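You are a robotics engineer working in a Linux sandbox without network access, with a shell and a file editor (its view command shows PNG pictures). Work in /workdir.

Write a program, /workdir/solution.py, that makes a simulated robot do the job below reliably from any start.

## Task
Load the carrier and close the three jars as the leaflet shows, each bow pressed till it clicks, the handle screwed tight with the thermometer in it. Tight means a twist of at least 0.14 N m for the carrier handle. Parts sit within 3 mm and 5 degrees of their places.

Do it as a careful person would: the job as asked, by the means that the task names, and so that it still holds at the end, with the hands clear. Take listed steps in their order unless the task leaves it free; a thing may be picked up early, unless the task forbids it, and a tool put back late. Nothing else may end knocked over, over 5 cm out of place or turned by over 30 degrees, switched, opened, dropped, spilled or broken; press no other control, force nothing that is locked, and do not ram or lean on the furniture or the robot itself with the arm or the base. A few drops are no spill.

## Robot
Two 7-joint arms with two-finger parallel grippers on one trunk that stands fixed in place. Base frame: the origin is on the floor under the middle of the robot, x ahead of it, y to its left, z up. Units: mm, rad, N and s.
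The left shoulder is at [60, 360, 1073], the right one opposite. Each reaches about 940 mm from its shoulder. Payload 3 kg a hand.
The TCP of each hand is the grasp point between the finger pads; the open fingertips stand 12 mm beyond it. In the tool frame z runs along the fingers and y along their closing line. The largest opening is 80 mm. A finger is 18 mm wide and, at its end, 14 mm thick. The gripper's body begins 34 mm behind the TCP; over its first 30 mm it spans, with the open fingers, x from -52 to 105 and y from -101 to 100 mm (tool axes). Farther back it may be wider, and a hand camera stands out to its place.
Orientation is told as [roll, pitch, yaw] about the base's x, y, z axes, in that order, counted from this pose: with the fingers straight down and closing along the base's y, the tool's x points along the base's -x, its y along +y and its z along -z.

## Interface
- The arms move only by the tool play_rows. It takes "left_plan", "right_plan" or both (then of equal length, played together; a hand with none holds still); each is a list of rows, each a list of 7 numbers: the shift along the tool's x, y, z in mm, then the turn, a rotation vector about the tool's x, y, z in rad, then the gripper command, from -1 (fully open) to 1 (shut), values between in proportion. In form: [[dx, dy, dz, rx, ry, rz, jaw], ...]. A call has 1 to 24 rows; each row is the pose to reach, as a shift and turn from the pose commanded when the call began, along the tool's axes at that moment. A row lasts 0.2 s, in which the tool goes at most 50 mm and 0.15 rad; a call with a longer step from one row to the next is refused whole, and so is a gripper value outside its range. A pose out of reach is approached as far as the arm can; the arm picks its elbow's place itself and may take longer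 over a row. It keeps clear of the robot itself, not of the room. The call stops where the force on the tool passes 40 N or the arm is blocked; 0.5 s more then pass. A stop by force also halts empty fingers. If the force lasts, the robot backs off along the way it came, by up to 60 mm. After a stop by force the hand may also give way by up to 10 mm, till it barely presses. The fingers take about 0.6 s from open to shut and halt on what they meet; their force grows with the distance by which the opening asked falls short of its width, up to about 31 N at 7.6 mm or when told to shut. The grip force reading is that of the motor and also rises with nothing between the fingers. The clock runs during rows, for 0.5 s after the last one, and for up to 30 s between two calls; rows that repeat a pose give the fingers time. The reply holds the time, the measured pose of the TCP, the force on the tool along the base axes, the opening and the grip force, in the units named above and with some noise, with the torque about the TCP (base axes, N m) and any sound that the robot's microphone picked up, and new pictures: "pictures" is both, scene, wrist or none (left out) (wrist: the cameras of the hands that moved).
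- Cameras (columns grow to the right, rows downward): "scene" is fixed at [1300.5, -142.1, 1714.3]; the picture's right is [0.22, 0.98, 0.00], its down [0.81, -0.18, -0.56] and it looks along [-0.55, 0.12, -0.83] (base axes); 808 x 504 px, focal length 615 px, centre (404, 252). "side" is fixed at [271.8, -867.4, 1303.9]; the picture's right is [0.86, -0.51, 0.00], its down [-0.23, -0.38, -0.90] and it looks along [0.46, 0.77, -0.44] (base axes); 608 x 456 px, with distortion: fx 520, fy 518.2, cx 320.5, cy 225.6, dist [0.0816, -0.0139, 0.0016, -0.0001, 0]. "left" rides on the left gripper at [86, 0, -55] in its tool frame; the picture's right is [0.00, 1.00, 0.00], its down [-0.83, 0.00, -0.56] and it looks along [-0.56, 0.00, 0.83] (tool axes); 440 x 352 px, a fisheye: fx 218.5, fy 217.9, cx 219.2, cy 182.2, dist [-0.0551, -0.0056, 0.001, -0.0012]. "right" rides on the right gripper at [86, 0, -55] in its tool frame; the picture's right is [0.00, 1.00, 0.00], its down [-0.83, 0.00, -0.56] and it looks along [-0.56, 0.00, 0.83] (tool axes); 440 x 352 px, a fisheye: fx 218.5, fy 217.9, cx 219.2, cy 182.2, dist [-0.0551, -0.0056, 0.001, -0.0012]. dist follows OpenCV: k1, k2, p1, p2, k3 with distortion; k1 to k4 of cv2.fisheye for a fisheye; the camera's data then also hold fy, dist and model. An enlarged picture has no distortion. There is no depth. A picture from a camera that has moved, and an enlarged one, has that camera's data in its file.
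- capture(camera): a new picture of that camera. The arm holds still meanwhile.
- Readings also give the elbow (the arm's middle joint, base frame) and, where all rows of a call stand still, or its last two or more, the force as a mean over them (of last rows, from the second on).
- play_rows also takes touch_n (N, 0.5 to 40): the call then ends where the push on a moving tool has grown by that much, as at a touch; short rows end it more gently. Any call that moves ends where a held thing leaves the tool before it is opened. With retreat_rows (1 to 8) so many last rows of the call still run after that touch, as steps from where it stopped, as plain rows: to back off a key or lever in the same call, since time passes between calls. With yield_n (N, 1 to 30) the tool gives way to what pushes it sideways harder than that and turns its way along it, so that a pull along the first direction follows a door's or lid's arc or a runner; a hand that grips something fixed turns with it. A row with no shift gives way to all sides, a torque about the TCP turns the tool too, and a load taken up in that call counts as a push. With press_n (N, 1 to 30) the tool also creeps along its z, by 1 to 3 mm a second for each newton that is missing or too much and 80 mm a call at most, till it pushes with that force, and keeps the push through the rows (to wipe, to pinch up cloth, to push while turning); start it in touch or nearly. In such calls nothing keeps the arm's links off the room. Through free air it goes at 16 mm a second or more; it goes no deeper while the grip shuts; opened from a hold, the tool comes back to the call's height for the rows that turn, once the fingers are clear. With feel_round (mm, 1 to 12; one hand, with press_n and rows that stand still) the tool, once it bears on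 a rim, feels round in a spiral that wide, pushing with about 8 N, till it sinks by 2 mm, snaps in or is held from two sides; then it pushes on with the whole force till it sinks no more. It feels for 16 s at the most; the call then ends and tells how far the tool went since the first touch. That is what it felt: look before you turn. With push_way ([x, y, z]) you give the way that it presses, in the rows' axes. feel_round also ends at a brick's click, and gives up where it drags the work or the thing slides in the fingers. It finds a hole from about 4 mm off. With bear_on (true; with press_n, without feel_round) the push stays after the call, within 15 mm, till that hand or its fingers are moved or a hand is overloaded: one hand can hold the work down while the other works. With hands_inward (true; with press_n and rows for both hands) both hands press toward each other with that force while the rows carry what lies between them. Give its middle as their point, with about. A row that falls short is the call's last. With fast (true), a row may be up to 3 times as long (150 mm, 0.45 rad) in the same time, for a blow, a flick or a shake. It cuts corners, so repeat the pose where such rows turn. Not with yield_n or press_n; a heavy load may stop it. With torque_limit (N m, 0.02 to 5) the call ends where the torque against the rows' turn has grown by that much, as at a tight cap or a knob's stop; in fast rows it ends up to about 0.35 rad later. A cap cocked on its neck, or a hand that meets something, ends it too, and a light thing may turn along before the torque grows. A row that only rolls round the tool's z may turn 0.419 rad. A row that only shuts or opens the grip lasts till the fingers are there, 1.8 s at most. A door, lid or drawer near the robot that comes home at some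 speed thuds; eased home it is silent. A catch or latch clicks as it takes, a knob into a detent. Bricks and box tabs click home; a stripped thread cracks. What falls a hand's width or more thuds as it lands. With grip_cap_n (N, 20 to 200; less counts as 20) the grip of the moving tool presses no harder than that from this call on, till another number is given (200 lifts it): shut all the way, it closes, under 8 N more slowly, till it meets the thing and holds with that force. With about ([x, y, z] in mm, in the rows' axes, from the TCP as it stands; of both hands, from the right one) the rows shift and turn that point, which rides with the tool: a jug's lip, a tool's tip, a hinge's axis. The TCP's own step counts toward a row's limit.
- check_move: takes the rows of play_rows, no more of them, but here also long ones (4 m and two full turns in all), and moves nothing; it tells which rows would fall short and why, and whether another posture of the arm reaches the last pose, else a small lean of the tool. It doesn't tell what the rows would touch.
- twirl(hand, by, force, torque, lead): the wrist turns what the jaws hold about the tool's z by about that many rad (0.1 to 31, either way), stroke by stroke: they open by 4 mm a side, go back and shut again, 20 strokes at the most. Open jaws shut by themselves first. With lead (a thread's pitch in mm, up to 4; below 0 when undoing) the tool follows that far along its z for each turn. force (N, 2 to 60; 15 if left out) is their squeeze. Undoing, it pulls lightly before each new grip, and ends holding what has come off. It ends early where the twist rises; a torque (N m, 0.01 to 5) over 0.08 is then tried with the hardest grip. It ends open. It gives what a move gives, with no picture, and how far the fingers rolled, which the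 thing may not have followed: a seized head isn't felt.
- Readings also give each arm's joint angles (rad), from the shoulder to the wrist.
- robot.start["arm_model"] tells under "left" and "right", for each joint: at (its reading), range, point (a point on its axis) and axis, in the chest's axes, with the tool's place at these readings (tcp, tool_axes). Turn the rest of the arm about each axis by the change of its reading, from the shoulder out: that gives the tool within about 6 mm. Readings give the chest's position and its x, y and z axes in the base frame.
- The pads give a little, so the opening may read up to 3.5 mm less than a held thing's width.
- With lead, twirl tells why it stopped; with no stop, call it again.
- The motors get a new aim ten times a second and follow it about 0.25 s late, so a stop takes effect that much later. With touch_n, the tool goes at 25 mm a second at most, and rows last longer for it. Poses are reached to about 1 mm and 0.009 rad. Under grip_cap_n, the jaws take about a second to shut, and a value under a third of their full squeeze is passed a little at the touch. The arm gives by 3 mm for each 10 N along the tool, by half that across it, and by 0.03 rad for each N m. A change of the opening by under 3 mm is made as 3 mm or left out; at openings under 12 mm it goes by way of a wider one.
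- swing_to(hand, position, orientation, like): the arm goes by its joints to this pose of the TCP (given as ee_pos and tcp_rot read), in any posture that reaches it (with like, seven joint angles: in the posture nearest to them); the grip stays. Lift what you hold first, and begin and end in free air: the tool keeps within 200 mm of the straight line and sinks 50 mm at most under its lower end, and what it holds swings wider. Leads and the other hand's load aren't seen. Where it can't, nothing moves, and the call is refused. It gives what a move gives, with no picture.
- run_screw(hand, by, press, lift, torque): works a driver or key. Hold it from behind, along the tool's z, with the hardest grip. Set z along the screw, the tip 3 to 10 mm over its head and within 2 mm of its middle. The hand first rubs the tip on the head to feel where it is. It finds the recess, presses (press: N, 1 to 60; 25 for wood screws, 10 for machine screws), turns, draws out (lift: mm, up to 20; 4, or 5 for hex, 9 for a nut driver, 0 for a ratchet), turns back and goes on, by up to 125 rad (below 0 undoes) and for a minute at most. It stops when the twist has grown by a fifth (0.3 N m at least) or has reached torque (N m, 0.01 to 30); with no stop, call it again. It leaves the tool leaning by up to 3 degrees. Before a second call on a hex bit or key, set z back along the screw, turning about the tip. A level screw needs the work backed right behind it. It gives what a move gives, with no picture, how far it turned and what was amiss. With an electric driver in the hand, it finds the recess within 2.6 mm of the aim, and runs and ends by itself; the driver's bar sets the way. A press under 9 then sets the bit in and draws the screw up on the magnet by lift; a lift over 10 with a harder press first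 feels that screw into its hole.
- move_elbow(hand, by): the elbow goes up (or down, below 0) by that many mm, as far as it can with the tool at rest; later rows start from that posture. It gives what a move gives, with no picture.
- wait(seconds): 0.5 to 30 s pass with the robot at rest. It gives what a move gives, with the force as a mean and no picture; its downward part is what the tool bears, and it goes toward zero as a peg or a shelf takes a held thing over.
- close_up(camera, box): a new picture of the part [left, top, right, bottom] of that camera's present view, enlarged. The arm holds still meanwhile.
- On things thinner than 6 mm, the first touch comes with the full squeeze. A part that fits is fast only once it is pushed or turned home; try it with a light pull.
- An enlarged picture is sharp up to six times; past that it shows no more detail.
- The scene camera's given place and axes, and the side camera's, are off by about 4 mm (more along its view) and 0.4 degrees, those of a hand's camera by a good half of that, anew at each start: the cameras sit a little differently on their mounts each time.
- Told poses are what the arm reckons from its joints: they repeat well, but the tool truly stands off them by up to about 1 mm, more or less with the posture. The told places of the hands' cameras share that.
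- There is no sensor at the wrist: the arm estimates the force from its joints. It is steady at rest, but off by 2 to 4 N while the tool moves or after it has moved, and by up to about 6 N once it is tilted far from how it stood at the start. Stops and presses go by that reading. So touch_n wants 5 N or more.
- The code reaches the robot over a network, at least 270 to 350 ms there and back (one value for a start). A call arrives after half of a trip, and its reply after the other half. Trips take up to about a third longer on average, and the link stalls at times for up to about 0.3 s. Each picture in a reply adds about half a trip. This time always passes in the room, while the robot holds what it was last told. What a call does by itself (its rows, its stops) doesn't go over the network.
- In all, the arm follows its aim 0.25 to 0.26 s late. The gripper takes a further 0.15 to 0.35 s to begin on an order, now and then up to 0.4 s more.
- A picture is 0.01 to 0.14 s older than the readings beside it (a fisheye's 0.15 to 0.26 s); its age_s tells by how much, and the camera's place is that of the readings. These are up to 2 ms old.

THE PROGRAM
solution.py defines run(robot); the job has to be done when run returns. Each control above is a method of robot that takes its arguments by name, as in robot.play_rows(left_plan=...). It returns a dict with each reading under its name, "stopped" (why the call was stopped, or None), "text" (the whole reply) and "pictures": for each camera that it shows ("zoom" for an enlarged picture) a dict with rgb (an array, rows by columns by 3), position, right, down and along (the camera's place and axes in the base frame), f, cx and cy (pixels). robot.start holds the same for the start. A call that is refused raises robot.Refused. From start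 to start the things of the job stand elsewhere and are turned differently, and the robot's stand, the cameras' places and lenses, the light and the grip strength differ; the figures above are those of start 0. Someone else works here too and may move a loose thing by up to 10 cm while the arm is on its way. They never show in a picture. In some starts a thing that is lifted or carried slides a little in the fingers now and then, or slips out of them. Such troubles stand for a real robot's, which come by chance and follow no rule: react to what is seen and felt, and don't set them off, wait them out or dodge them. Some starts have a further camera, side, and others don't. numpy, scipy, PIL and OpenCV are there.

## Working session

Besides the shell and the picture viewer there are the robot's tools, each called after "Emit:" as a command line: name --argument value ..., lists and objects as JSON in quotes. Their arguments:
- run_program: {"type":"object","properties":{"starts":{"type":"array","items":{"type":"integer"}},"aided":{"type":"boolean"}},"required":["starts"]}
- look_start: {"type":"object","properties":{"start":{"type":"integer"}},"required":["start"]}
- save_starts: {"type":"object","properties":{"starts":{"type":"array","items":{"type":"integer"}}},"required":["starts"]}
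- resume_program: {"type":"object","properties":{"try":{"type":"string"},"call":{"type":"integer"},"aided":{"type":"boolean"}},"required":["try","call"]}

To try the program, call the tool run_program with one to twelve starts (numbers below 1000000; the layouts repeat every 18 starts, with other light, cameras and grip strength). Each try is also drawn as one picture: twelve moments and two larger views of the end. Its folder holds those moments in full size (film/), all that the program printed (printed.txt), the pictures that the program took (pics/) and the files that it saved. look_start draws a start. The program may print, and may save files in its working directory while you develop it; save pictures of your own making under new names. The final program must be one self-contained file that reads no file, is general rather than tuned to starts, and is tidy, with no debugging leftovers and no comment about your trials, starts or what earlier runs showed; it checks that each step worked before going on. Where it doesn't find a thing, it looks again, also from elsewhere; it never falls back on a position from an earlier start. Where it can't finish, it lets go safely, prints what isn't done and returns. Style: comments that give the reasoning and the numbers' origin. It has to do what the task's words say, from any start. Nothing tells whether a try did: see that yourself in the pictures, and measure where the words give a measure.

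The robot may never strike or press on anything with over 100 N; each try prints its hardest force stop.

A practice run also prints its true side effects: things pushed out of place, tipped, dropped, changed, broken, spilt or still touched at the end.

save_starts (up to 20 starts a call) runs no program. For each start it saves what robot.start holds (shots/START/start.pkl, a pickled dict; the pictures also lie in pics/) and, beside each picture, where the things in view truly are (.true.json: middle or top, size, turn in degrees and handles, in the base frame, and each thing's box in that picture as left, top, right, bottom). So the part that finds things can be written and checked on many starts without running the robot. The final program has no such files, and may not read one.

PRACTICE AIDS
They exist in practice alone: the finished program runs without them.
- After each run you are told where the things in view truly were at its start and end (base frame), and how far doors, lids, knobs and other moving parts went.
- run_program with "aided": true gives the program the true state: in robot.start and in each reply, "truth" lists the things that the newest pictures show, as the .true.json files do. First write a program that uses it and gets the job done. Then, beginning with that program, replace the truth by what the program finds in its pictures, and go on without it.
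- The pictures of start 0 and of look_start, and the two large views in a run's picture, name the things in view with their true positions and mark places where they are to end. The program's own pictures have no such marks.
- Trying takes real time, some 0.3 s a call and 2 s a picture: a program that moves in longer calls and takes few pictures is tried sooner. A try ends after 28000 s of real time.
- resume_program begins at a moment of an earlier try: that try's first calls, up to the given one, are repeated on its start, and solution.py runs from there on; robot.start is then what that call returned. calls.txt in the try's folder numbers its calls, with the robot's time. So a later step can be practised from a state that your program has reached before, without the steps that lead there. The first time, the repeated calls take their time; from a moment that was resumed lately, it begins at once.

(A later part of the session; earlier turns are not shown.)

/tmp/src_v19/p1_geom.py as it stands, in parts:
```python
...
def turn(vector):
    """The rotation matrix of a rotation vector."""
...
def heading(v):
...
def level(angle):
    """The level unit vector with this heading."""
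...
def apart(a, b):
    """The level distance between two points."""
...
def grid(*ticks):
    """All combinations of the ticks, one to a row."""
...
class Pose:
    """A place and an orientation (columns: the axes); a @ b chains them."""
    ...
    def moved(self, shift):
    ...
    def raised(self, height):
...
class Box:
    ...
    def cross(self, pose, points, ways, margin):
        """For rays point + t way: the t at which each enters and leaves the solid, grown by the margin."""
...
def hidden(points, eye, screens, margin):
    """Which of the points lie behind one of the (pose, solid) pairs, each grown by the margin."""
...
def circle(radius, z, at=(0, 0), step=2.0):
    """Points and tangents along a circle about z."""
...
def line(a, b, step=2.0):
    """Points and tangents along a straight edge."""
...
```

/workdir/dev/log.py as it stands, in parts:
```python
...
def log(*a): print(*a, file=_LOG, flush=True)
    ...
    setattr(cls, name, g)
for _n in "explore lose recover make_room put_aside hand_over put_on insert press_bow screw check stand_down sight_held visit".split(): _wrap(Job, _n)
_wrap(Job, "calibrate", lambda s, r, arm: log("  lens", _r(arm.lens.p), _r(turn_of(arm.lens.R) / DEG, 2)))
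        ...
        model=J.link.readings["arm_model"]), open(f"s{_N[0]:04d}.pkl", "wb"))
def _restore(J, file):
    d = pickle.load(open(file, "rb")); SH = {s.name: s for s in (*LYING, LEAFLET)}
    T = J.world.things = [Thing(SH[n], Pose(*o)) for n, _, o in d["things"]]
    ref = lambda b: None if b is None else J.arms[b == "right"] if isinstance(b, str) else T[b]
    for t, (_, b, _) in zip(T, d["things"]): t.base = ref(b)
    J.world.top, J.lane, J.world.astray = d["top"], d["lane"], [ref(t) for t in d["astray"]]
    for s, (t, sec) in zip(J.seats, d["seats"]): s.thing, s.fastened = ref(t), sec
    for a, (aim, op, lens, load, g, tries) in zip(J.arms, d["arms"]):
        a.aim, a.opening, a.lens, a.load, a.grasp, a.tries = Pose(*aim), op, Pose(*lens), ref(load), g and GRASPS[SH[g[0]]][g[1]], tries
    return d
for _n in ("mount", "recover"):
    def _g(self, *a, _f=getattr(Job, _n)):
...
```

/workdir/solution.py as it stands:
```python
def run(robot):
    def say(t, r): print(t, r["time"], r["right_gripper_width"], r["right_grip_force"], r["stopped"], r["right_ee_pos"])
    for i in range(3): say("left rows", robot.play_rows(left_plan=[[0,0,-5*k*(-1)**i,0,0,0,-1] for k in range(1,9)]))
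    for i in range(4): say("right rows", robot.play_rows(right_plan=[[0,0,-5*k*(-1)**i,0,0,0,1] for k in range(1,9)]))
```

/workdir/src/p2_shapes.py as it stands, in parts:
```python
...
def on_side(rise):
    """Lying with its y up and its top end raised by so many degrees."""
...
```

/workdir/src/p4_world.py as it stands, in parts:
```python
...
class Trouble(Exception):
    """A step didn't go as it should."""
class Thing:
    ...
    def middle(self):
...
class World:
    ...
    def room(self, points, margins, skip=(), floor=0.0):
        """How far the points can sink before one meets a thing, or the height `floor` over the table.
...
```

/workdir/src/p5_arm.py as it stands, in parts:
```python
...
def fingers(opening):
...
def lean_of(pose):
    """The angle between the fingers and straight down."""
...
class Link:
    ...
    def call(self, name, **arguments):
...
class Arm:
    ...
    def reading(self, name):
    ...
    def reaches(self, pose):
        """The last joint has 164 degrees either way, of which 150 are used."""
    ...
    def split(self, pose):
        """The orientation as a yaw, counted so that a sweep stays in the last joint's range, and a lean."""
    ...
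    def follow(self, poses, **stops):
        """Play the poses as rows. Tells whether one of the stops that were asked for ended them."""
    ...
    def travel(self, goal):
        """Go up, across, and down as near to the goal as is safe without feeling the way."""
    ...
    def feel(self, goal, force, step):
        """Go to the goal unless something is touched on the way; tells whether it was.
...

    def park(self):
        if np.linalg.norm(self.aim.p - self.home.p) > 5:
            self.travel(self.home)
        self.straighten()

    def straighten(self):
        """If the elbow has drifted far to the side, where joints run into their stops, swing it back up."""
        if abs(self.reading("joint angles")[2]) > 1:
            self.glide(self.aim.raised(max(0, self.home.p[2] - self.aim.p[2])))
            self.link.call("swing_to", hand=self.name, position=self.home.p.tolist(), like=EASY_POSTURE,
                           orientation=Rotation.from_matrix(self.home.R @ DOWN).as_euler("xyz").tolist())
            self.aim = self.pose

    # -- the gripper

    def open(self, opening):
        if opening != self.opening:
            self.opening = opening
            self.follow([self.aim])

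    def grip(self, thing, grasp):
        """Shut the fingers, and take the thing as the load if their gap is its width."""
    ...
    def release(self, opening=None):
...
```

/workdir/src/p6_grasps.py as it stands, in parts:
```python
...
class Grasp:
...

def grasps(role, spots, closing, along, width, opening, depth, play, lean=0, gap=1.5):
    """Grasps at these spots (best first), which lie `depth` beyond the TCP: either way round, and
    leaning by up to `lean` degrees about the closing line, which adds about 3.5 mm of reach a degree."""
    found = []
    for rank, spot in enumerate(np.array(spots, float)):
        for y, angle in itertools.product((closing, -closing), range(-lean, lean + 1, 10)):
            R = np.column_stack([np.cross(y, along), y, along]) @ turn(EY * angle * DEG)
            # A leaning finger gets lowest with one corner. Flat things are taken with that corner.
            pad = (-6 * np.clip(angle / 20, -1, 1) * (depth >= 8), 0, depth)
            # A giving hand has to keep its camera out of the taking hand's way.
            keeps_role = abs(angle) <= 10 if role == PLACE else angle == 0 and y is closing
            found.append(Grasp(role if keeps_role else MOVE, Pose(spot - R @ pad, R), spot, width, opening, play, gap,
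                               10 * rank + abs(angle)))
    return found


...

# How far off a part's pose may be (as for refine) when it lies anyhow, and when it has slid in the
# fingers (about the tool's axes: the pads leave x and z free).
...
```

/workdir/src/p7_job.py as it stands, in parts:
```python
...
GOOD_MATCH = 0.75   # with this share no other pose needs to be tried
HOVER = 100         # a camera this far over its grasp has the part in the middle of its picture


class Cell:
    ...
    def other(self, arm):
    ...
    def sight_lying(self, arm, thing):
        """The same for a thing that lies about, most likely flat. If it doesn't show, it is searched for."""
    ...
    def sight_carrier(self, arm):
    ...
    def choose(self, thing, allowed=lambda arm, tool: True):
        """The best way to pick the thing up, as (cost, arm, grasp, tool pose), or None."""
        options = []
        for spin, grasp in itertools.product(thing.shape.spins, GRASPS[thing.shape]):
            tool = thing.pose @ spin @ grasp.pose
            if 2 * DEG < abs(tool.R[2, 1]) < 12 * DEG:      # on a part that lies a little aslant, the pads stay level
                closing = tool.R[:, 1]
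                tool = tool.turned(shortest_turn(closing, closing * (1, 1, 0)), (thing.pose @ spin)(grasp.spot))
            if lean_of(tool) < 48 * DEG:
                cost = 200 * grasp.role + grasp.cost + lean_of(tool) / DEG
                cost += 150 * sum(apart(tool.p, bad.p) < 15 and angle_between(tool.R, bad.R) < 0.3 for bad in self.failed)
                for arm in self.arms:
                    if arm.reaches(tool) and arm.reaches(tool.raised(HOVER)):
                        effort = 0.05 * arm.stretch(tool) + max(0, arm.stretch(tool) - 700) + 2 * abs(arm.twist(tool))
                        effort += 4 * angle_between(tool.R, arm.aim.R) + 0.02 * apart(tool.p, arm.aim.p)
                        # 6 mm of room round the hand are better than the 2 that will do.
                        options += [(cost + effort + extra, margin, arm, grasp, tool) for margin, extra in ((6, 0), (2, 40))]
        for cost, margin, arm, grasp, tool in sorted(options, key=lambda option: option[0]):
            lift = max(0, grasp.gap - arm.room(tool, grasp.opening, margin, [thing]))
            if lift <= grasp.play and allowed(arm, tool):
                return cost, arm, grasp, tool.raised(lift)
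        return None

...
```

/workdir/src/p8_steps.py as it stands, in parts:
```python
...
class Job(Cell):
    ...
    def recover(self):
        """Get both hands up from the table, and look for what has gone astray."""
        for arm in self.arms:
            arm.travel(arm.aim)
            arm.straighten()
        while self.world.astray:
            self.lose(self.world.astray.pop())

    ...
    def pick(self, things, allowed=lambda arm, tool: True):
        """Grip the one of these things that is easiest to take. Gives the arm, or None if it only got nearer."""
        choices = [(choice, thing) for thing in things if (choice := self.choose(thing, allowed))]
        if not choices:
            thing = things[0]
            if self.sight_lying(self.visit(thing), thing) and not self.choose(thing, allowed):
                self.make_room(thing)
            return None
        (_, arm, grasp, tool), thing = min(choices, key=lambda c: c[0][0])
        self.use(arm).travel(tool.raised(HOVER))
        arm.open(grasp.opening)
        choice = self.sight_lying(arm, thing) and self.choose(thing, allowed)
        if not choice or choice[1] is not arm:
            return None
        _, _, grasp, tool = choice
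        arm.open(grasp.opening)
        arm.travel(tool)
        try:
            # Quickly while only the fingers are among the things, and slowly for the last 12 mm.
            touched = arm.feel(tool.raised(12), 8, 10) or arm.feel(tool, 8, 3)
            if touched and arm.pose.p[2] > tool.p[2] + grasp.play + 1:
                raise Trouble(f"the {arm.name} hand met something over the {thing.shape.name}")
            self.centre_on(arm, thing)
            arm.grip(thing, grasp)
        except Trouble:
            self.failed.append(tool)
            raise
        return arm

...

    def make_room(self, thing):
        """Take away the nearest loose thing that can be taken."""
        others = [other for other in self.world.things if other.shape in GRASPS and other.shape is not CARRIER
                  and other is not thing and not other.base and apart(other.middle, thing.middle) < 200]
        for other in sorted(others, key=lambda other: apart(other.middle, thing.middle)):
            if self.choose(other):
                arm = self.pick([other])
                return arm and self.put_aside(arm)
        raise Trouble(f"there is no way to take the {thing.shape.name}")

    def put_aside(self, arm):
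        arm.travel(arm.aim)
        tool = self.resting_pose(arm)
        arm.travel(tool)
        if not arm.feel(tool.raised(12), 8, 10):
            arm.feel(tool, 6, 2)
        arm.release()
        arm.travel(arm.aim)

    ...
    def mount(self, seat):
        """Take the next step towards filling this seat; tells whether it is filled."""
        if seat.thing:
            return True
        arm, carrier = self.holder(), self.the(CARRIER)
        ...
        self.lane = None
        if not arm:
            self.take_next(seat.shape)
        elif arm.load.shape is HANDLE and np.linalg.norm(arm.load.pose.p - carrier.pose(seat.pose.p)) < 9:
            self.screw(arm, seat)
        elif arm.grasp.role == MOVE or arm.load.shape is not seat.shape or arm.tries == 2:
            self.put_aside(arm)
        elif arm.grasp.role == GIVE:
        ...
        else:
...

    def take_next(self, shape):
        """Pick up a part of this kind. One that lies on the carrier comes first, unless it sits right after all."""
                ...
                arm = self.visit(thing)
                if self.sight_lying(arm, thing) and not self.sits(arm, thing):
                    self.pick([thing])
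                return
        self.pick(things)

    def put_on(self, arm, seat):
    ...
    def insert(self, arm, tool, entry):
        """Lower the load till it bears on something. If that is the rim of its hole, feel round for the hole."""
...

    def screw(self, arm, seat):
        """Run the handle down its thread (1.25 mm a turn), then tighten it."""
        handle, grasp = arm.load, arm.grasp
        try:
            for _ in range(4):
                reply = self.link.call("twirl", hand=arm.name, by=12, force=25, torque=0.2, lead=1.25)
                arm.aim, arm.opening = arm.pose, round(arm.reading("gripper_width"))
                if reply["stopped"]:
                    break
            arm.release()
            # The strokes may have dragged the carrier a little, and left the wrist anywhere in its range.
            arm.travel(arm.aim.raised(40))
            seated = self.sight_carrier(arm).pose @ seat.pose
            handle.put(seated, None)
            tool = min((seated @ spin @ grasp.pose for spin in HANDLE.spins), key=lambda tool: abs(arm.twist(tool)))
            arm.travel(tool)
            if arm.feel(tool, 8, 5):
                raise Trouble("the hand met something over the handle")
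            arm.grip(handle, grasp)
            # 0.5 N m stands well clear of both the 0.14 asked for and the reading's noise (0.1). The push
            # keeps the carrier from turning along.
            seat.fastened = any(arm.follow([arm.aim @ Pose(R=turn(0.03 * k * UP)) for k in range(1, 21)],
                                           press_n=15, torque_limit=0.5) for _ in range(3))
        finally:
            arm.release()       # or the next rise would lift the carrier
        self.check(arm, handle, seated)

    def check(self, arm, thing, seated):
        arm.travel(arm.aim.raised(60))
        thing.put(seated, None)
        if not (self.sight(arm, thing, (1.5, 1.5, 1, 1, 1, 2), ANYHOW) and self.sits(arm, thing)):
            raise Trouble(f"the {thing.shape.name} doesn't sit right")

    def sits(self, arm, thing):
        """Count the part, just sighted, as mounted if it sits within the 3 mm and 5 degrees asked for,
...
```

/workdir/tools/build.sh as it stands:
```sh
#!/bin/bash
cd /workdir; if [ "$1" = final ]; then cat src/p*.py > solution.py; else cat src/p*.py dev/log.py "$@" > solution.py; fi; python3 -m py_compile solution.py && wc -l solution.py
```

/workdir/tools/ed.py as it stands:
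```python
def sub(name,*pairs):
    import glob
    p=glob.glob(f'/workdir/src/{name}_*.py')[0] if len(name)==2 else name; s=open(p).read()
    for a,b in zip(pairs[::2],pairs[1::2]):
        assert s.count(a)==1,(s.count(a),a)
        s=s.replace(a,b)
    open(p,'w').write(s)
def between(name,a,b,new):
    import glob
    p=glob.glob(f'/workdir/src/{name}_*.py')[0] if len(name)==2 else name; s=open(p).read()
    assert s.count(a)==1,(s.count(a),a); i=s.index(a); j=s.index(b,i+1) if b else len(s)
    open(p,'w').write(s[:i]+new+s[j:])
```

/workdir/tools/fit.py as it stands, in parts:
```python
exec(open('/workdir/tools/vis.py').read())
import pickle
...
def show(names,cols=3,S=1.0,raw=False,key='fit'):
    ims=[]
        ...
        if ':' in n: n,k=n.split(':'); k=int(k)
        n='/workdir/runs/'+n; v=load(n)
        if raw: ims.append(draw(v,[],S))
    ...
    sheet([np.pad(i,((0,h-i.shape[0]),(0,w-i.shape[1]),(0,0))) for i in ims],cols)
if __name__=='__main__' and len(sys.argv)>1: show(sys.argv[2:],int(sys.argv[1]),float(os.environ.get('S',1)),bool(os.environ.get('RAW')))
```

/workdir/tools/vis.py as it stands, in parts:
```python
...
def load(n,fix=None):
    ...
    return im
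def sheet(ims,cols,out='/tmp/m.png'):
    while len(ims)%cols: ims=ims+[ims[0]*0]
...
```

```bash
cd /workdir && cp -r src /tmp/src_v25 && grep -h "torque_limit" runs/025_start1/log.txt | sed 's/.*STOP//' && python3 - <<'E'
import sys; sys.path.insert(0,'/workdir/tools')
from ed import *
# --- posture
between('p5','    def park(self):','    # -- the gripper','''    def parked(self):
        return np.linalg.norm(self.aim.p - self.home.p) < 5

    def park(self):
        if not self.parked():
            self.travel(self.home)

    def straighten(self):
        """A leaning hand leaves the elbow out at the side, from where joints run into their stops.
        Raise it again, and if that doesn't do, swing into the usual posture."""
        if abs(self.reading("joint angles")[2]) > 1:
            self.park()
            self.link.call("move_elbow", hand=self.name, by=300)
            if abs(self.reading("joint angles")[2]) > 1:
                self.link.call("swing_to", hand=self.name, position=self.home.p.tolist(), like=EASY_POSTURE,
                               orientation=Rotation.from_matrix(self.home.R @ DOWN).as_euler("xyz").tolist())
            self.aim = self.pose

''')
sub('p5','''    def parked(self):
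        return np.linalg.norm(self.aim.p - self.home.p) < 5

    def park(self):
        if not self.parked():
''','''    def park(self):
        if np.linalg.norm(self.aim.p - self.home.p) > 5:
''')
sub('p8','''            arm.travel(arm.aim)
            arm.straighten()
''','''            arm.travel(arm.aim)
''','''        if not arm:
            self.take_next(seat.shape)
''','''        if not arm:
            for idle in self.arms:
                idle.straighten()
            self.take_next(seat.shape)
''')
# --- grasps
between('p6','def grasps(','# How far off a part','''def pad_point(depth, angle):
    """The point of a leaning pad that is to meet a part's spot. The pad then reaches as far past the spot as
    an upright one. It gets lowest with one corner, so a flat part (depth 8 or more) is taken with that corner."""
    down = turn(EY * angle * DEG)[2]
    pad = grid(np.linspace(-9, 9, 37), [0], np.linspace(-12, 12, 49))
    above = (pad @ down).max() - pad @ down
    biting = pad[above <= 2 * (12 - depth)].mean(0)
    return biting + ((pad @ down).max() - biting @ down - (12 - depth)) * down if depth >= 8 else depth * UP


def grasps(shape, role, spots, closing, along, width, opening, depth, play, lean=0, gap=1.5):
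    """Grasps at these spots (best first), which lie `depth` beyond the TCP: either way round, and
    leaning by up to `lean` degrees about the closing line, which adds about 3.5 mm of reach a degree."""
    found, edges = [], np.vstack([points for points, _ in shape.edges])
    for rank, spot in enumerate(np.array(spots, float)):
        for y, angle in itertools.product((closing, -closing), range(-lean, lean + 1, 10)):
            R = np.column_stack([np.cross(y, along), y, along]) @ turn(EY * angle * DEG)
            pose = Pose(spot - R @ pad_point(depth, angle), R)
            # A leaning hand must not come down on the part itself.
            if angle == 0 or not hidden(edges, 1e4 * along, [(pose, solid) for solid in fingers(opening) + PALM], 1.5).any():
                # A giving hand has to keep its camera out of the taking hand's way.
                keeps_role = abs(angle) <= 10 if role == PLACE else angle == 0 and y is closing
                found.append(Grasp(role if keeps_role else MOVE, pose, spot, width, opening, play, gap, 10 * rank + abs(angle)))
    return found


GRASPS = {shape: [grasp for family in families for grasp in grasps(shape, *family)] for shape, families in {
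    # role, spots, closing line, way of the fingers, width, opening, depth, play, lean, gap
    # By the wall of a cup, on the side away from the stud.
    CARRIER: [(MOVE, [CUPS[0] + 31 * level(a) + 16 * UP], level(a), -UP, 4, 20, 9, 0) for a in np.arange(0, 181, 30) * DEG],
    JAR: [(PLACE, [(0, 0, 50)], EY, -UP, 57, 76, 7, 4, 40),
          (GIVE, [(0, 0, 26)], EX, -EY, 57, 76, 3, 4, 40)],                         # when it has tipped over
    # By its wall, so that it stays round, and with the fingertips no lower than the ring itself.
    RING: [(PLACE, [(0, 26, 1.5)], EY, -UP, 6, 20, 10.5, 1.2, 50, 0.3)],
    LID: [(PLACE, [(0, 0, 4)], EY, -UP, 56, 74, 10, 1.5, 50)],
    BOW: [(PLACE, [(0, 0, 9)], EX, -UP, 15, 32, 6.5, 1),                            # the hump, from above
          (GIVE, [(0, 0, -11)], EX, -EY, 62.5, 78, 8, 3, 50),                       # across both legs
          (MOVE, [(0, 0, 13)], EX, -EY, 15, 28, 8, 3, 50),                          # across the hump
          (MOVE, [(x, 0, z) for z in (-14, -19) for x in (-30.8, 30.8)], EX, -EY, 2, 16, 8, 3, 50),     # one leg
          (MOVE, [(19.3, 0, 0.6), (-19.3, 0, 0.6)], UP, -EY, 2, 16, 8, 3, 10)],     # one shoulder
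    HANDLE: [(PLACE, [(0, 0, 117)], EY, -UP, 31, 50, 5, 2),                         # the knob
             (GIVE, [(0, 0, z) for z in (70, 52, 86, 32)], EX, -EY, 15, 32, 4, 4, 40),      # the shaft
             (MOVE, [(0, 13, 117.5)], UP, -EY, 25, 42, 8.5, 1, 40)],                # the knob's ends
    THERMOMETER: [(PLACE, [(0, 0, 77)], EY, -UP, 42, 60, 3, 2),                     # the dial's rim
                  (GIVE, [(0, 0, z) for z in (48, 34, 20)], EX, -EY, 5, 22, 5, 4, 40),      # the stem
                  (MOVE, [(0, 13, 77)], UP, -EY, 11, 28, 5, 4, 40)],                # the dial's faces
}.items()}

''')
sub('p7','if lean_of(tool) < 48 * DEG:','if lean_of(tool) < 55 * DEG:',
 'if arm.reaches(tool) and arm.reaches(tool.raised(HOVER)):\n                        effort','if all(map(arm.reaches, (tool, tool.raised(HOVER), hover(tool)))):\n                        effort',
 '''HOVER = 100         # a camera this far over its grasp has the part in the middle of its picture
''','''HOVER = 100         # a hand this far back from its grasp has the part in the middle of its picture


def hover(tool):
    return tool @ Pose((0, 0, -HOVER))
''')
sub('p8','self.use(arm).travel(tool.raised(HOVER))','self.use(arm).travel(hover(tool))',
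 'if touched and arm.pose.p[2] > tool.p[2] + grasp.play + 1:','if touched and arm.pose.p[2] > tool.p[2] + 2.5:')
between('p8','    def make_room(','    def put_aside','''    def make_room(self, thing, allowed):
        """Take away a loose thing that is in the hand's way."""
        known = self.world.things
        near = sorted((other for other in known if other.shape in GRASPS and other.shape is not CARRIER
                       and other is not thing and not other.base), key=lambda other: apart(other.middle, thing.middle))[:4]
        for others in (list(some) for count in (1, 2, 4) for some in itertools.combinations(near, count)):
            self.world.things = [other for other in known if other not in others]
            helps = self.choose(thing, allowed)
            self.world.things = known
            if helps and any(map(self.choose, others)):
                arm = self.pick(others)
                return arm and self.put_aside(arm)
        raise Trouble(f"there is no way to take the {thing.shape.name}")

''')
sub('p8','self.make_room(thing)','self.make_room(thing, allowed)')
# --- ring
sub('p8','''                if self.sight_lying(arm, thing) and not self.sits(arm, thing):
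                    self.pick([thing])
                return
        self.pick(things)
''','''                if self.sight_lying(arm, thing) and not self.sits(arm, thing) and not self.line_up(arm, thing):
                    self.pick([thing])
                return
        self.pick(things)

    def line_up(self, arm, thing):
        """A ring that has caught on a jar's neck is as wide as the flange under it: a pinch across both,
        from the side to which it hangs, lines it up, and it drops. Tells whether this was such a ring."""
        for seat in self.seats:
            seated = self.the(CARRIER).pose @ seat.pose
            if thing.shape is seat.shape is RING and np.linalg.norm(thing.pose.p - seated.p) < 12:
                hangs = heading(thing.pose((0, 0, 26)) - seated.p)
                tool = min((Pose(seated.p + 4 * UP, turn((hangs + side * np.pi / 2) * UP) @ DOWN) for side in (-1, 1)),
                           key=lambda tool: abs(arm.twist(tool)))
                arm.open(78)
                arm.travel(tool)
                if not arm.feel(tool, 8, 4):
                    arm.open(0)
                    arm.open(78)
                self.check(arm, thing, seated)
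                return True
        return False
''')
# --- handle
between('p8','    def screw(','    def check(','''    def screw(self, arm, seat):
        """Run the handle down its thread (1.25 mm a turn), then tighten it."""
        handle, grasp = arm.load, arm.grasp
        try:
            for _ in range(4):
                reply = self.link.call("twirl", hand=arm.name, by=12, force=25, torque=0.2, lead=1.25)
                arm.aim, arm.opening = arm.pose, round(arm.reading("gripper_width"))
                if reply["stopped"]:
                    break
        finally:
            arm.release()       # or the next rise would lift the carrier
        # The strokes may have dragged the carrier a little, and left the wrist anywhere in its range.
        arm.travel(arm.aim.raised(40))
        seated = self.sight_carrier(arm).pose @ seat.pose
        handle.put(seated, None)
        tool = min((seated @ spin @ grasp.pose for spin in HANDLE.spins), key=lambda tool: abs(arm.twist(tool)))
        arm.travel(tool)
        if arm.feel(tool, 8, 5):
            raise Trouble("the hand met something over the handle")
        seat.fastened = self.tighten(arm, grasp)
        self.check(arm, handle, seated)

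    def tighten(self, arm, grasp):
        """One stroke, with a push that keeps the carrier from turning along. Tells whether the twist stood clear of
        both the 0.14 N m asked for and the reading's noise (0.1): it stopped the stroke, or showed on letting go."""
        try:
            arm.open(0)
            stopped = arm.follow([arm.aim @ Pose(R=turn(0.03 * k * UP)) for k in range(1, 21)], press_n=10, torque_limit=0.4)
            twist, held = arm.reading("torque")[2], abs(arm.reading("gripper_width") - grasp.width) < 3.5
        finally:
            arm.open(grasp.opening)
        return held and (stopped or twist - arm.reading("torque")[2] > 0.3)

''')
sub('/workdir/dev/log.py','screw check','screw tighten line_up check')
E
cat > tools/state.py <<'E'
exec(open('/workdir/tools/fit.py').read().split("if __name__")[0])
import time
_l=open('/workdir/dev/log.py').read(); exec(_l[_l.index('def _restore'):_l.index('for _n in ("mount"')])
class Fake: pass
def state(f):
    r=Fake(); r.start=pickle.load(open('/workdir/shots/0/start.pkl','rb')); J=Job(r); _restore(J,'/workdir/runs/'+f+'.pkl'); return J
def tell(c): return '--' if not c else c[1].name[0]+'pgM'[c[2].role]+('%.0f'%(lean_of(c[3])/DEG) if lean_of(c[3])>.03 else '')
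E
python3 - <<'E'
exec(open('/workdir/tools/state.py').read())
for s,G in GRASPS.items():
    d={}
    for g in G: d.setdefault(tuple(g.spot.round()),[]).append(round(np.arccos(np.clip(-g.pose.R[1 if abs(g.pose.R[1,2])>.55 and abs(g.pose.R[1,1])<.1 and s not in (RING,LID) else 2,2],-1,1))/DEG))
    print(s.name,len(G),{k:len(v) for k,v in d.items()})
for a in (0,10,20,30,50): print(a,pad_point(10.5,a),pad_point(8,a))
for f,sh in (('025_start8/s0397',HANDLE),('025_start14/s0328',BOW)):
    J=state(f)
    for t in J.world.all(sh):
        if not t.base: c=J.choose(t); print(f,t.middle,tell(c),c and c[2].spot)
E
```

```text
 stopped in row 6 (left hand): the torque grew by the amount asked; the commanded pose is now the measured one 
carrier 14 {(np.float64(31.0), np.float64(56.0), np.float64(16.0)): 2, (np.float64(27.0), np.float64(72.0), np.float64(16.0)): 2, (np.float64(16.0), np.float64(83.0), np.float64(16.0)): 2, (np.float64(0.0), np.float64(87.0), np.float64(16.0)): 2, (np.float64(-15.0), np.float64(83.0), np.float64(16.0)): 2, (np.float64(-27.0), np.float64(72.0), np.float64(16.0)): 2, (np.float64(-31.0), np.float64(56.0), np.float64(16.0)): 2}
jar 29 {(np.float64(0.0), np.float64(0.0), np.float64(50.0)): 18, (np.float64(0.0), np.float64(0.0), np.float64(26.0)): 11}
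ring 22 {(np.float64(0.0), np.float64(26.0), np.float64(2.0)): 22}
lid 22 {(np.float64(0.0), np.float64(0.0), np.float64(4.0)): 22}
bow 120 {(np.float64(0.0), np.float64(0.0), np.float64(9.0)): 2, (np.float64(0.0), np.float64(0.0), np.float64(-11.0)): 22, (np.float64(0.0), np.float64(0.0), np.float64(13.0)): 8, (np.float64(-31.0), np.float64(0.0), np.float64(-14.0)): 20, (np.float64(31.0), np.float64(0.0), np.float64(-14.0)): 20, (np.float64(-31.0), np.float64(0.0), np.float64(-19.0)): 22, (np.float64(31.0), np.float64(0.0), np.float64(-19.0)): 22, (np.float64(19.0), np.float64(0.0), np.float64(1.0)): 2, (np.float64(-19.0), np.float64(0.0), np.float64(1.0)): 2}
handle 79 {(np.float64(0.0), np.float64(0.0), np.float64(117.0)): 2, (np.float64(0.0), np.float64(0.0), np.float64(70.0)): 14, (np.float64(0.0), np.float64(0.0), np.float64(52.0)): 13, (np.float64(0.0), np.float64(0.0), np.float64(86.0)): 15, (np.float64(0.0), np.float64(0.0), np.float64(32.0)): 17, (np.float64(0.0), np.float64(13.0), np.float64(118.0)): 18}
thermometer 62 {(np.float64(0.0), np.float64(0.0), np.float64(77.0)): 2, (np.float64(0.0), np.float64(0.0), np.float64(48.0)): 14, (np.float64(0.0), np.float64(0.0), np.float64(34.0)): 14, (np.float64(0.0), np.float64(0.0), np.float64(20.0)): 14, (np.float64(0.0), np.float64(13.0), np.float64(77.0)): 18}
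0 [ 0.   0.  10.5] [0. 0. 8.]
10 [-3.05  0.   11.53] [-0.85  0.    9.38]
20 [-6.17  0.   11.43] [-2.27  0.   10.19]
30 [-7.16  0.   11.33] [-4.28  0.   10.11]
50 [-8.11  0.   10.73] [-6.53  0.    8.72]
025_start8/s0397 [870.83 -80.76 755.81] rM25 [  0.   13.  117.5]
025_start14/s0328 [759.12 147.11 746.49] lg [  0.   0. -11.]
025_start14/s0328 [602.86 -10.89 746.68] -- None
```

```bash
cd /workdir && python3 - <<'E'
import sys; sys.path.insert(0,'/workdir/tools')
from ed import *
between('p6','def pad_point(','def grasps(','''def pad_point(depth, angle):
    """The point of a leaning pad that is to meet a part's spot. The pad gets lowest with one corner,
    so a flat part (depth 8 or more) is taken with the middle of what reaches down beside it."""
    pad = grid(np.linspace(-9, 9, 37), [0], np.linspace(-12, 12, 49))
    low = pad @ turn(EY * angle * DEG)[2]
    return pad[low >= low.max() - 2 * (12 - depth)].mean(0) if depth >= 8 else depth * UP


''')
sub('p6','62.5, 78, 8, 3, 50)','62.5, 78, 8, 3, 60)','(MOVE, [(0, 0, 13)], EX, -EY, 15, 28, 8, 3, 50),       ','(MOVE, [(0, 0, 13), (0, 0, 16)], EX, -EY, 15, 28, 8, 3, 60),',
 '2, 16, 8, 3, 50),','2, 16, 8, 3, 60),','(0, 13, 117.5)','(0, 13.5, 117.5)','10.5, 1.2, 50, 0.3','10.5, 1.5, 60, 0.3','56, 74, 10, 1.5, 50','56, 74, 10, 1.5, 60')
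sub('p7','lean_of(tool) < 55 * DEG','lean_of(tool) < 65 * DEG')
E
cat > /tmp/map.py <<'E'
exec(open('/workdir/tools/state.py').read())
J=state('025_start14/s0328'); C=J.the(CARRIER)
b=[t for t in J.world.all(BOW) if not t.base and t.middle[0]<700][0]
c=J.choose(b); print(tell(c),c and c[2].spot)
J.world.things=[t for t in J.world.things if t.base or t in (C,b) or t.shape is LEAFLET]
rng=np.random.default_rng(0)
for cx,cy in ((690,0),):
  C.offset=Pose((cx,cy,TABLE),C.offset.R); res={}; t0=time.time()
  im=np.full((800,800,3),255,np.uint8); px=lambda p:(int(400-(p[1]-cy)*2.4),int(400-(p[0]-cx)*2.4))
  cv2.circle(im,px(C.pose.p),int(92*2.4),(0,0,0))
  for cup in C.pose(CUPS): cv2.circle(im,px(cup),int(32.5*2.4),(0,0,0))
  n=0
  while n<260:
    r=rng.uniform(30,150); a=rng.uniform(0,6.3); R=rz(rng.uniform(0,360))@on_side(0)
    P=Pose(C.pose.p+r*level(a)-R@BOW.middle+UP*60,R); pts=P(np.vstack([p for p,_ in BOW.edges]))
    d=J.world.room(pts,np.full(len(pts),.3),[b]); P=P.raised(-d)
    if P.p[2]>TABLE+12: continue
    n+=1; b.put(P,None); c=J.choose(b); res.setdefault(int(r//20)*20,[]).append(tell(c))
    col=(0,0,255) if not c else (0,160,0) if lean_of(c[3])<45*DEG else (255,100,0)
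    cv2.circle(im,px(b.middle),4,col,-1); cv2.line(im,px(b.middle),px(b.middle+R[:,2]*8),col)
  for k in sorted(res): print(k,len(res[k]),'none',res[k].count('--'),'50:',sum(x.endswith('50') for x in res[k]),'60:',sum(x.endswith('60') for x in res[k]))
  print(time.time()-t0)
cv2.imwrite('/tmp/m.png',im)
E
python3 /tmp/map.py
```

```text
-- None
60 6 none 4 50: 1 60: 0
80 38 none 18 50: 3 60: 0
100 56 none 13 50: 2 60: 0
120 110 none 19 50: 0 60: 0
140 50 none 7 50: 0 60: 0
41.06933546066284
```

View /tmp/m.png

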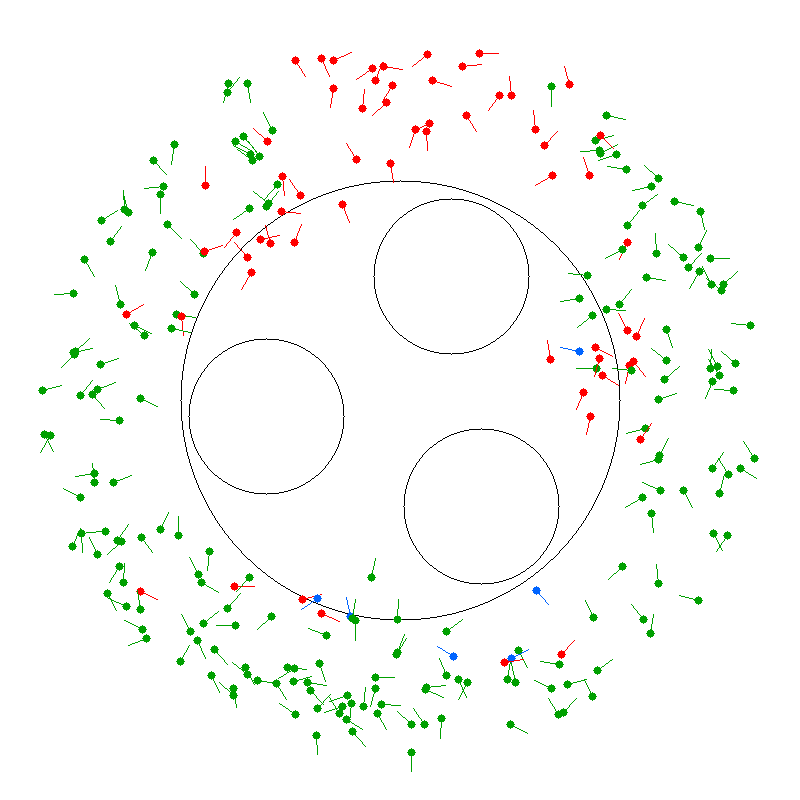

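```bash
cd /workdir && python3 - <<'E'
import sys; sys.path.insert(0,'/workdir/tools')
from ed import *
sub('p6','62.5, 78, 8, 3, 60)','62.5, 78, 8, 3, 50)','15, 28, 8, 3, 60),','15, 28, 8, 3, 50),','2, 16, 8, 3, 60),','2, 16, 8, 3, 50),','10.5, 1.5, 60, 0.3','10.5, 1.5, 50, 0.3','56, 74, 10, 1.5, 60','56, 74, 10, 1.5, 50')
sub('p7','lean_of(tool) < 65 * DEG','lean_of(tool) < 55 * DEG')
E
cat > /tmp/x.py <<'E'
RESUME="/workdir/runs/025_start12/s0192.pkl"; UNTIL=6
_dr=Job.drop_ring; _K=[0]
def _drop(self, arm, tool):
    _K[0]+=1
    _dr(self, arm, tool.moved(np.array([2.5,1.5,0])*(_K[0]==1)))
Job.drop_ring=_drop
E
tools/build.sh /tmp/x.py
```

```text
1751 solution.py
```

Emit:
resume_program --try "025_start12" --call 192

```text
start 12: the program ran to its end; ended at 434 s after 36 calls; force stops 0; side effects: none; picture: runs/028_start12/film.png
truly, at the start (base frame, mm): jar carrier middle [774.0, -49.0, 751.0], turned -149.0 degrees; small jar of apricots middle [591.0, 63.0, 778.0], turned 67.0 degrees; rubber ring middle [664.0, -303.0, 758.0], turned -83.0 degrees; glass lid middle [594.0, -163.0, 746.0], turned 6.0 degrees; small jar of apricots middle [751.0, 147.0, 778.0], turned -90.0 degrees; rubber ring middle [753.0, -292.0, 758.0], turned -83.0 degrees; glass lid middle [937.0, 347.0, 746.0], turned -180.0 degrees; small jar of apricots middle [912.0, 195.0, 778.0], turned 149.0 degrees; rubber ring middle [842.0, -281.0, 758.0], turned -83.0 degrees; glass lid middle [618.0, 151.0, 746.0], turned -91.0 degrees; dial thermometer middle [571.0, -383.0, 761.0], turned -16.0 degrees; spring bow middle [642.0, 411.0, 746.0], turned 90.0 degrees; spring bow middle [871.0, 436.0, 746.0], turned -62.0 degrees; spring bow middle [618.0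, 300.0, 746.0], turned 111.0 degrees; carrier handle middle [840.0, -357.0, 762.0], turned 59.0 degrees; draining board middle [760.0, -346.0, 765.0], turned -83.0 degrees
truly, at the end (base frame, mm): jar carrier middle [690.0, 0.0, 751.0], turned -148.0 degrees; small jar of apricots middle [634.0, -2.0, 783.0], turned 149.0 degrees; rubber ring middle [634.0, -2.0, 813.0], turned -80.0 degrees; glass lid middle [594.0, -163.0, 746.0], turned 6.0 degrees; small jar of apricots middle [720.0, -48.0, 783.0], turned -73.0 degrees; rubber ring middle [720.0, -48.0, 813.0], turned -97.0 degrees; glass lid middle [937.0, 347.0, 746.0], turned -180.0 degrees; small jar of apricots middle [716.0, 50.0, 783.0], turned 107.0 degrees; rubber ring middle [716.0, 50.0, 813.0], turned -141.0 degrees; glass lid middle [618.0, 151.0, 746.0], turned -91.0 degrees; dial thermometer middle [571.0, -383.0, 761.0], turned -16.0 degrees; spring bow middle [642.0, 411.0, 746.0], turned 90.0 degrees; spring bow middle [871.0, 436.0, 746.0], turned -62.0 degrees; spring bow middle [618.0, 300.0, 746.0], turned 111.0 degrees; carrier handle middle [840.0, -357.0, 762.0], turned 59.0 degrees; draining board middle [760.0, -346.0, 765.0], turned -83.0 degrees
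not done: lid, lid, lid, bow, bow, bow, handle, thermometer
```

```bash
cd /workdir && cat > tools/lg.sh <<'E'
#!/bin/bash
# tools/lg.sh RUN [pattern to drop] [width]: the whole log, squeezed
sed -e 's/\.0\b//g; s/, /,/g; s/stopped in row/row/; s/the force on the tool changed by as much as was asked.*/touch/; s/^ *//; s/; the commanded pose is now the measured one//' /workdir/runs/$1/log.txt | grep -v "${2:-^$}" | cut -c1-${3:-150}
E
chmod +x tools/lg.sh; tools/lg.sh 028_start12 "carrier\| 1  p=.*w=5.9"
```

```text
visit ring@[718,-48,817]
c193 t=379 r 7  p=[688.1,-63,936] r=[0,-0,25] F=[0.2,0.3,-0.9] Tz=-0.03 w=11.9 J=[0.6,0.1,0.1]  
v001 ring loose=[4,4,0.5,0,0,0] m=0.52/103 at=[718.8,-48.4,813.8] d=[0.6,-0.1,0.1] rot=[0,0,0] 0.2s
v001 ring loose=[4,4,4,6,6,0] m=0.94/169 at=[718.3,-48.6,817.9] d=[0.2,-0.2,0.5] rot=[0.2,0,0] 1.0s
v001 ring loose=[4,4,0.5,0,0,0] m=0.54/104 at=[718.7,-48.5,813.9] d=[0.4,0.2,0.1] rot=[0,0,0] 0.1s
line_up right ring@[718,-49,818]
c196 t=383 r 1  p=[688.8,-62.3,936.2] r=[0,-0,25] F=[0.2,2,-1.7] Tz=-0.07 w=77.5 J=[0.6,0.1,0.1]  
c197 t=387 r 17  p=[720,-47.4,847.7] r=[0,0,149] F=[0.6,-0.7,1] Tz=-0.07 w=77.5 J=[0.9,0.5,-1.9]  
c198 t=390 r 8 {'touch_n': 8} p=[718.3,-47.6,816.1] r=[0,0,149] F=[-0.3,0.1,0.1] Tz=-0.05 w=77.5 J=[0.9,0.4,-1.9]  
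c199 t=392 r 1  p=[718.4,-47.9,816.1] r=[0,0,148] F=[-0.4,0.1,0] Tz=-0.04 w=57 J=[0.9,0.4,-1.9]  
c200 t=393 r 1  p=[718.4,-47.9,816.1] r=[0,0,149] F=[-0.4,-0.1,0.1] Tz=-0.04 w=78 J=[0.9,0.4,-1.9]  
check right ring@[718,-49,818] 
c201 t=394 r 3  p=[719.1,-48.3,875.3] r=[0,0,148] F=[-0.4,0.3,-1.9] Tz=-0.05 w=78 J=[0.8,0.5,-1.9]  
v003 ring loose=[1.5,1.5,1,1,1,0] m=0.97/103 at=[718.8,-47.8,813.8] d=[0.2,-0.1,0] rot=[-0,-0.1,0] 0.2s
pick ring@[842,-280,759]
c204 t=398 r 7  p=[828.1,-302.5,869.8] r=[-0,-0,150] F=[0.6,0.6,0.7] Tz=0 w=78 J=[1,0.4,-2.4]  
c205 t=400 r 1  p=[829,-303.1,869.8] r=[0,0,150] F=[1.6,-1.5,0.9] Tz=-0.05 w=20.1 J=[1,0.4,-2.4]  
v005 ring loose=[4,4,0.5,0,0,0] m=0.97/227 at=[841.5,-280.4,759] d=[-0.3,0.1,-0] rot=[-0,-0,-0] 0.2s
c207 t=402 r 1  p=[828.5,-302.5,840.1] r=[0,0,150] F=[-1.6,-0.1,1.3] Tz=0.08 w=20.1 J=[1.1,0.4,-2.4]  
c208 t=405 r 6 {'touch_n': 8} p=[828.8,-302.8,781.7] r=[0,0,150] F=[-0.6,-0.4,-1.4] Tz=0.11 w=20.1 J=[1.2,0.4,-2.4]  
c209 t=407 r 4 {'touch_n': 8} p=[829,-302.9,769.4] r=[0,0,150] F=[0.3,2.9,-0.5] Tz=0.01 w=20.1 J=[1.2,0.4,-2.4]  
v006 ring loose=[2,2,0.5,0,0,0] m=0.97/178 at=[841.5,-280.5,758.9] d=[-0,-0.1,-0] rot=[0,-0,0] 0.1s
GOT ring@[842,-280,759] right role=0 spot=[0,26,1.5] lean=0 w=5.9 in tool [-0.5,-0,10.8]
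put_on right ring
c212 t=414 r 20  p=[689.3,47.1,853.8] r=[0,0,92] F=[0.1,-0.1,-1.7] Tz=-0.03 w=5.9 J=[0.9,0.3,-0.9]  
sight_held right ring@[715,48,843]
v008 ring loose=[2,1,2,1.5,2.5,0] m=0.89/168 at=[713.7,49.2,843.1] d=[-1.6,0.7,0] rot=[0,-0.3,0] 0.4s
c216 t=418 r 2 {'touch_n': 8} p=[691.2,46.9,841.7] r=[0,-0,92] F=[-1.1,-1.8,1.9] Tz=0.05 w=5.9 J=[0.9,0.3,-0.9]  
c224 t=426 r 1  p=[693.8,48.7,834.7] r=[1,0,92] F=[-1.6,0.1,0.9] Tz=-0.01 w=11.9 J=[1,0.3,-0.9]  
check right ring@[718,51,823] 
c225 t=428 r 4  p=[694.3,48.9,894.5] r=[1,0,92] F=[-1.2,1.2,-0.7] Tz=-0.08 w=11.9 J=[0.9,0.3,-0.9]  
v009 ring loose=[1.5,1.5,1,1,1,0] m=0.80/109 at=[715.3,49.4,814.7] d=[-0.2,0.1,0.4] rot=[1.1,-0.1,-0] 0.2s
stand_down 
recover 
c228 t=433 r 16  p=[619.4,-539.7,1002.4] r=[-0,0,90] F=[-1.2,2.8,0.5] Tz=-0.02 w=11.9 J=[0.2,0.1,-1.9]  
END [228,10]
```

```bash
cd /workdir && echo 'RESUME="/workdir/runs/025_start8/s0397.pkl"' > /tmp/x.py; tools/build.sh /tmp/x.py
```

```text
1746 solution.py
```

Emit:
resume_program --try "025_start8" --call 397

```text
start 8: the program ran to its end; ended at 1071 s after 95 calls; force stops 0; side effects: none; picture: runs/029_start8/film.png
truly, at the start (base frame, mm): jar carrier middle [750.0, 57.0, 751.0], turned -87.0 degrees; small jar of apricots middle [590.0, 166.0, 778.0], turned -54.0 degrees; rubber ring middle [656.0, -147.0, 758.0], turned -91.0 degrees; glass lid middle [598.0, 302.0, 746.0], turned -3.0 degrees; small jar of apricots middle [694.0, 233.0, 778.0], turned 177.0 degrees; rubber ring middle [746.0, -149.0, 758.0], turned -91.0 degrees; glass lid middle [837.0, 469.0, 746.0], turned -106.0 degrees; small jar of apricots middle [851.0, 250.0, 778.0], turned 80.0 degrees; rubber ring middle [836.0, -150.0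, 758.0], turned -91.0 degrees; glass lid middle [923.0, 353.0, 746.0], turned -66.0 degrees; dial thermometer middle [766.0, -411.0, 761.0], turned 74.0 degrees; spring bow middle [613.0, 403.0, 746.0], turned 77.0 degrees; spring bow middle [827.0, 386.0, 746.0], turned -13.0 degrees; spring bow middle [701.0, 518.0, 746.0], turned -179.0 degrees; carrier handle middle [869.0, -81.0, 757.0], turned -160.0 degrees; draining board middle [745.0, -204.0, 765.0], turned -91.0 degrees
truly, at the end (base frame, mm): jar carrier middle [677.0, 19.0, 751.0], turned -84.0 degrees; small jar of apricots middle [654.0, -32.0, 783.0], turned -93.0 degrees; rubber ring middle [654.0, -32.0, 813.0], turned -98.0 degrees; glass lid middle [654.0, -32.0, 821.0], turned 3.0 degrees; small jar of apricots middle [732.0, 25.0, 783.0], turned 168.0 degrees; rubber ring middle [732.0, 25.0, 813.0], turned -85.0 degrees; glass lid middle [732.0, 25.0, 821.0], turned -100.0 degrees; small jar of apricots middle [644.0, 64.0, 783.0], turned 72.0 degrees; rubber ring middle [643.0, 63.0, 813.0], turned -98.0 degrees; glass lid middle [643.0, 64.0, 821.0], turned 31.0 degrees; dial thermometer middle [678.0, 20.0, 855.0], turned -148.0 degrees; spring bow middle [654.0, -32.0, 824.0], turned -24.0 degrees; spring bow middle [644.0, 64.0, 824.0], turned -23.0 degrees; spring bow middle [732.0, 25.0, 824.0], turned -24.0 degrees; carrier handle middle [677.0, 19.0, 818.0], turned -158.0 degrees; draining board middle [745.0, -204.0, 765.0], turned -91.0 degrees
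done
```

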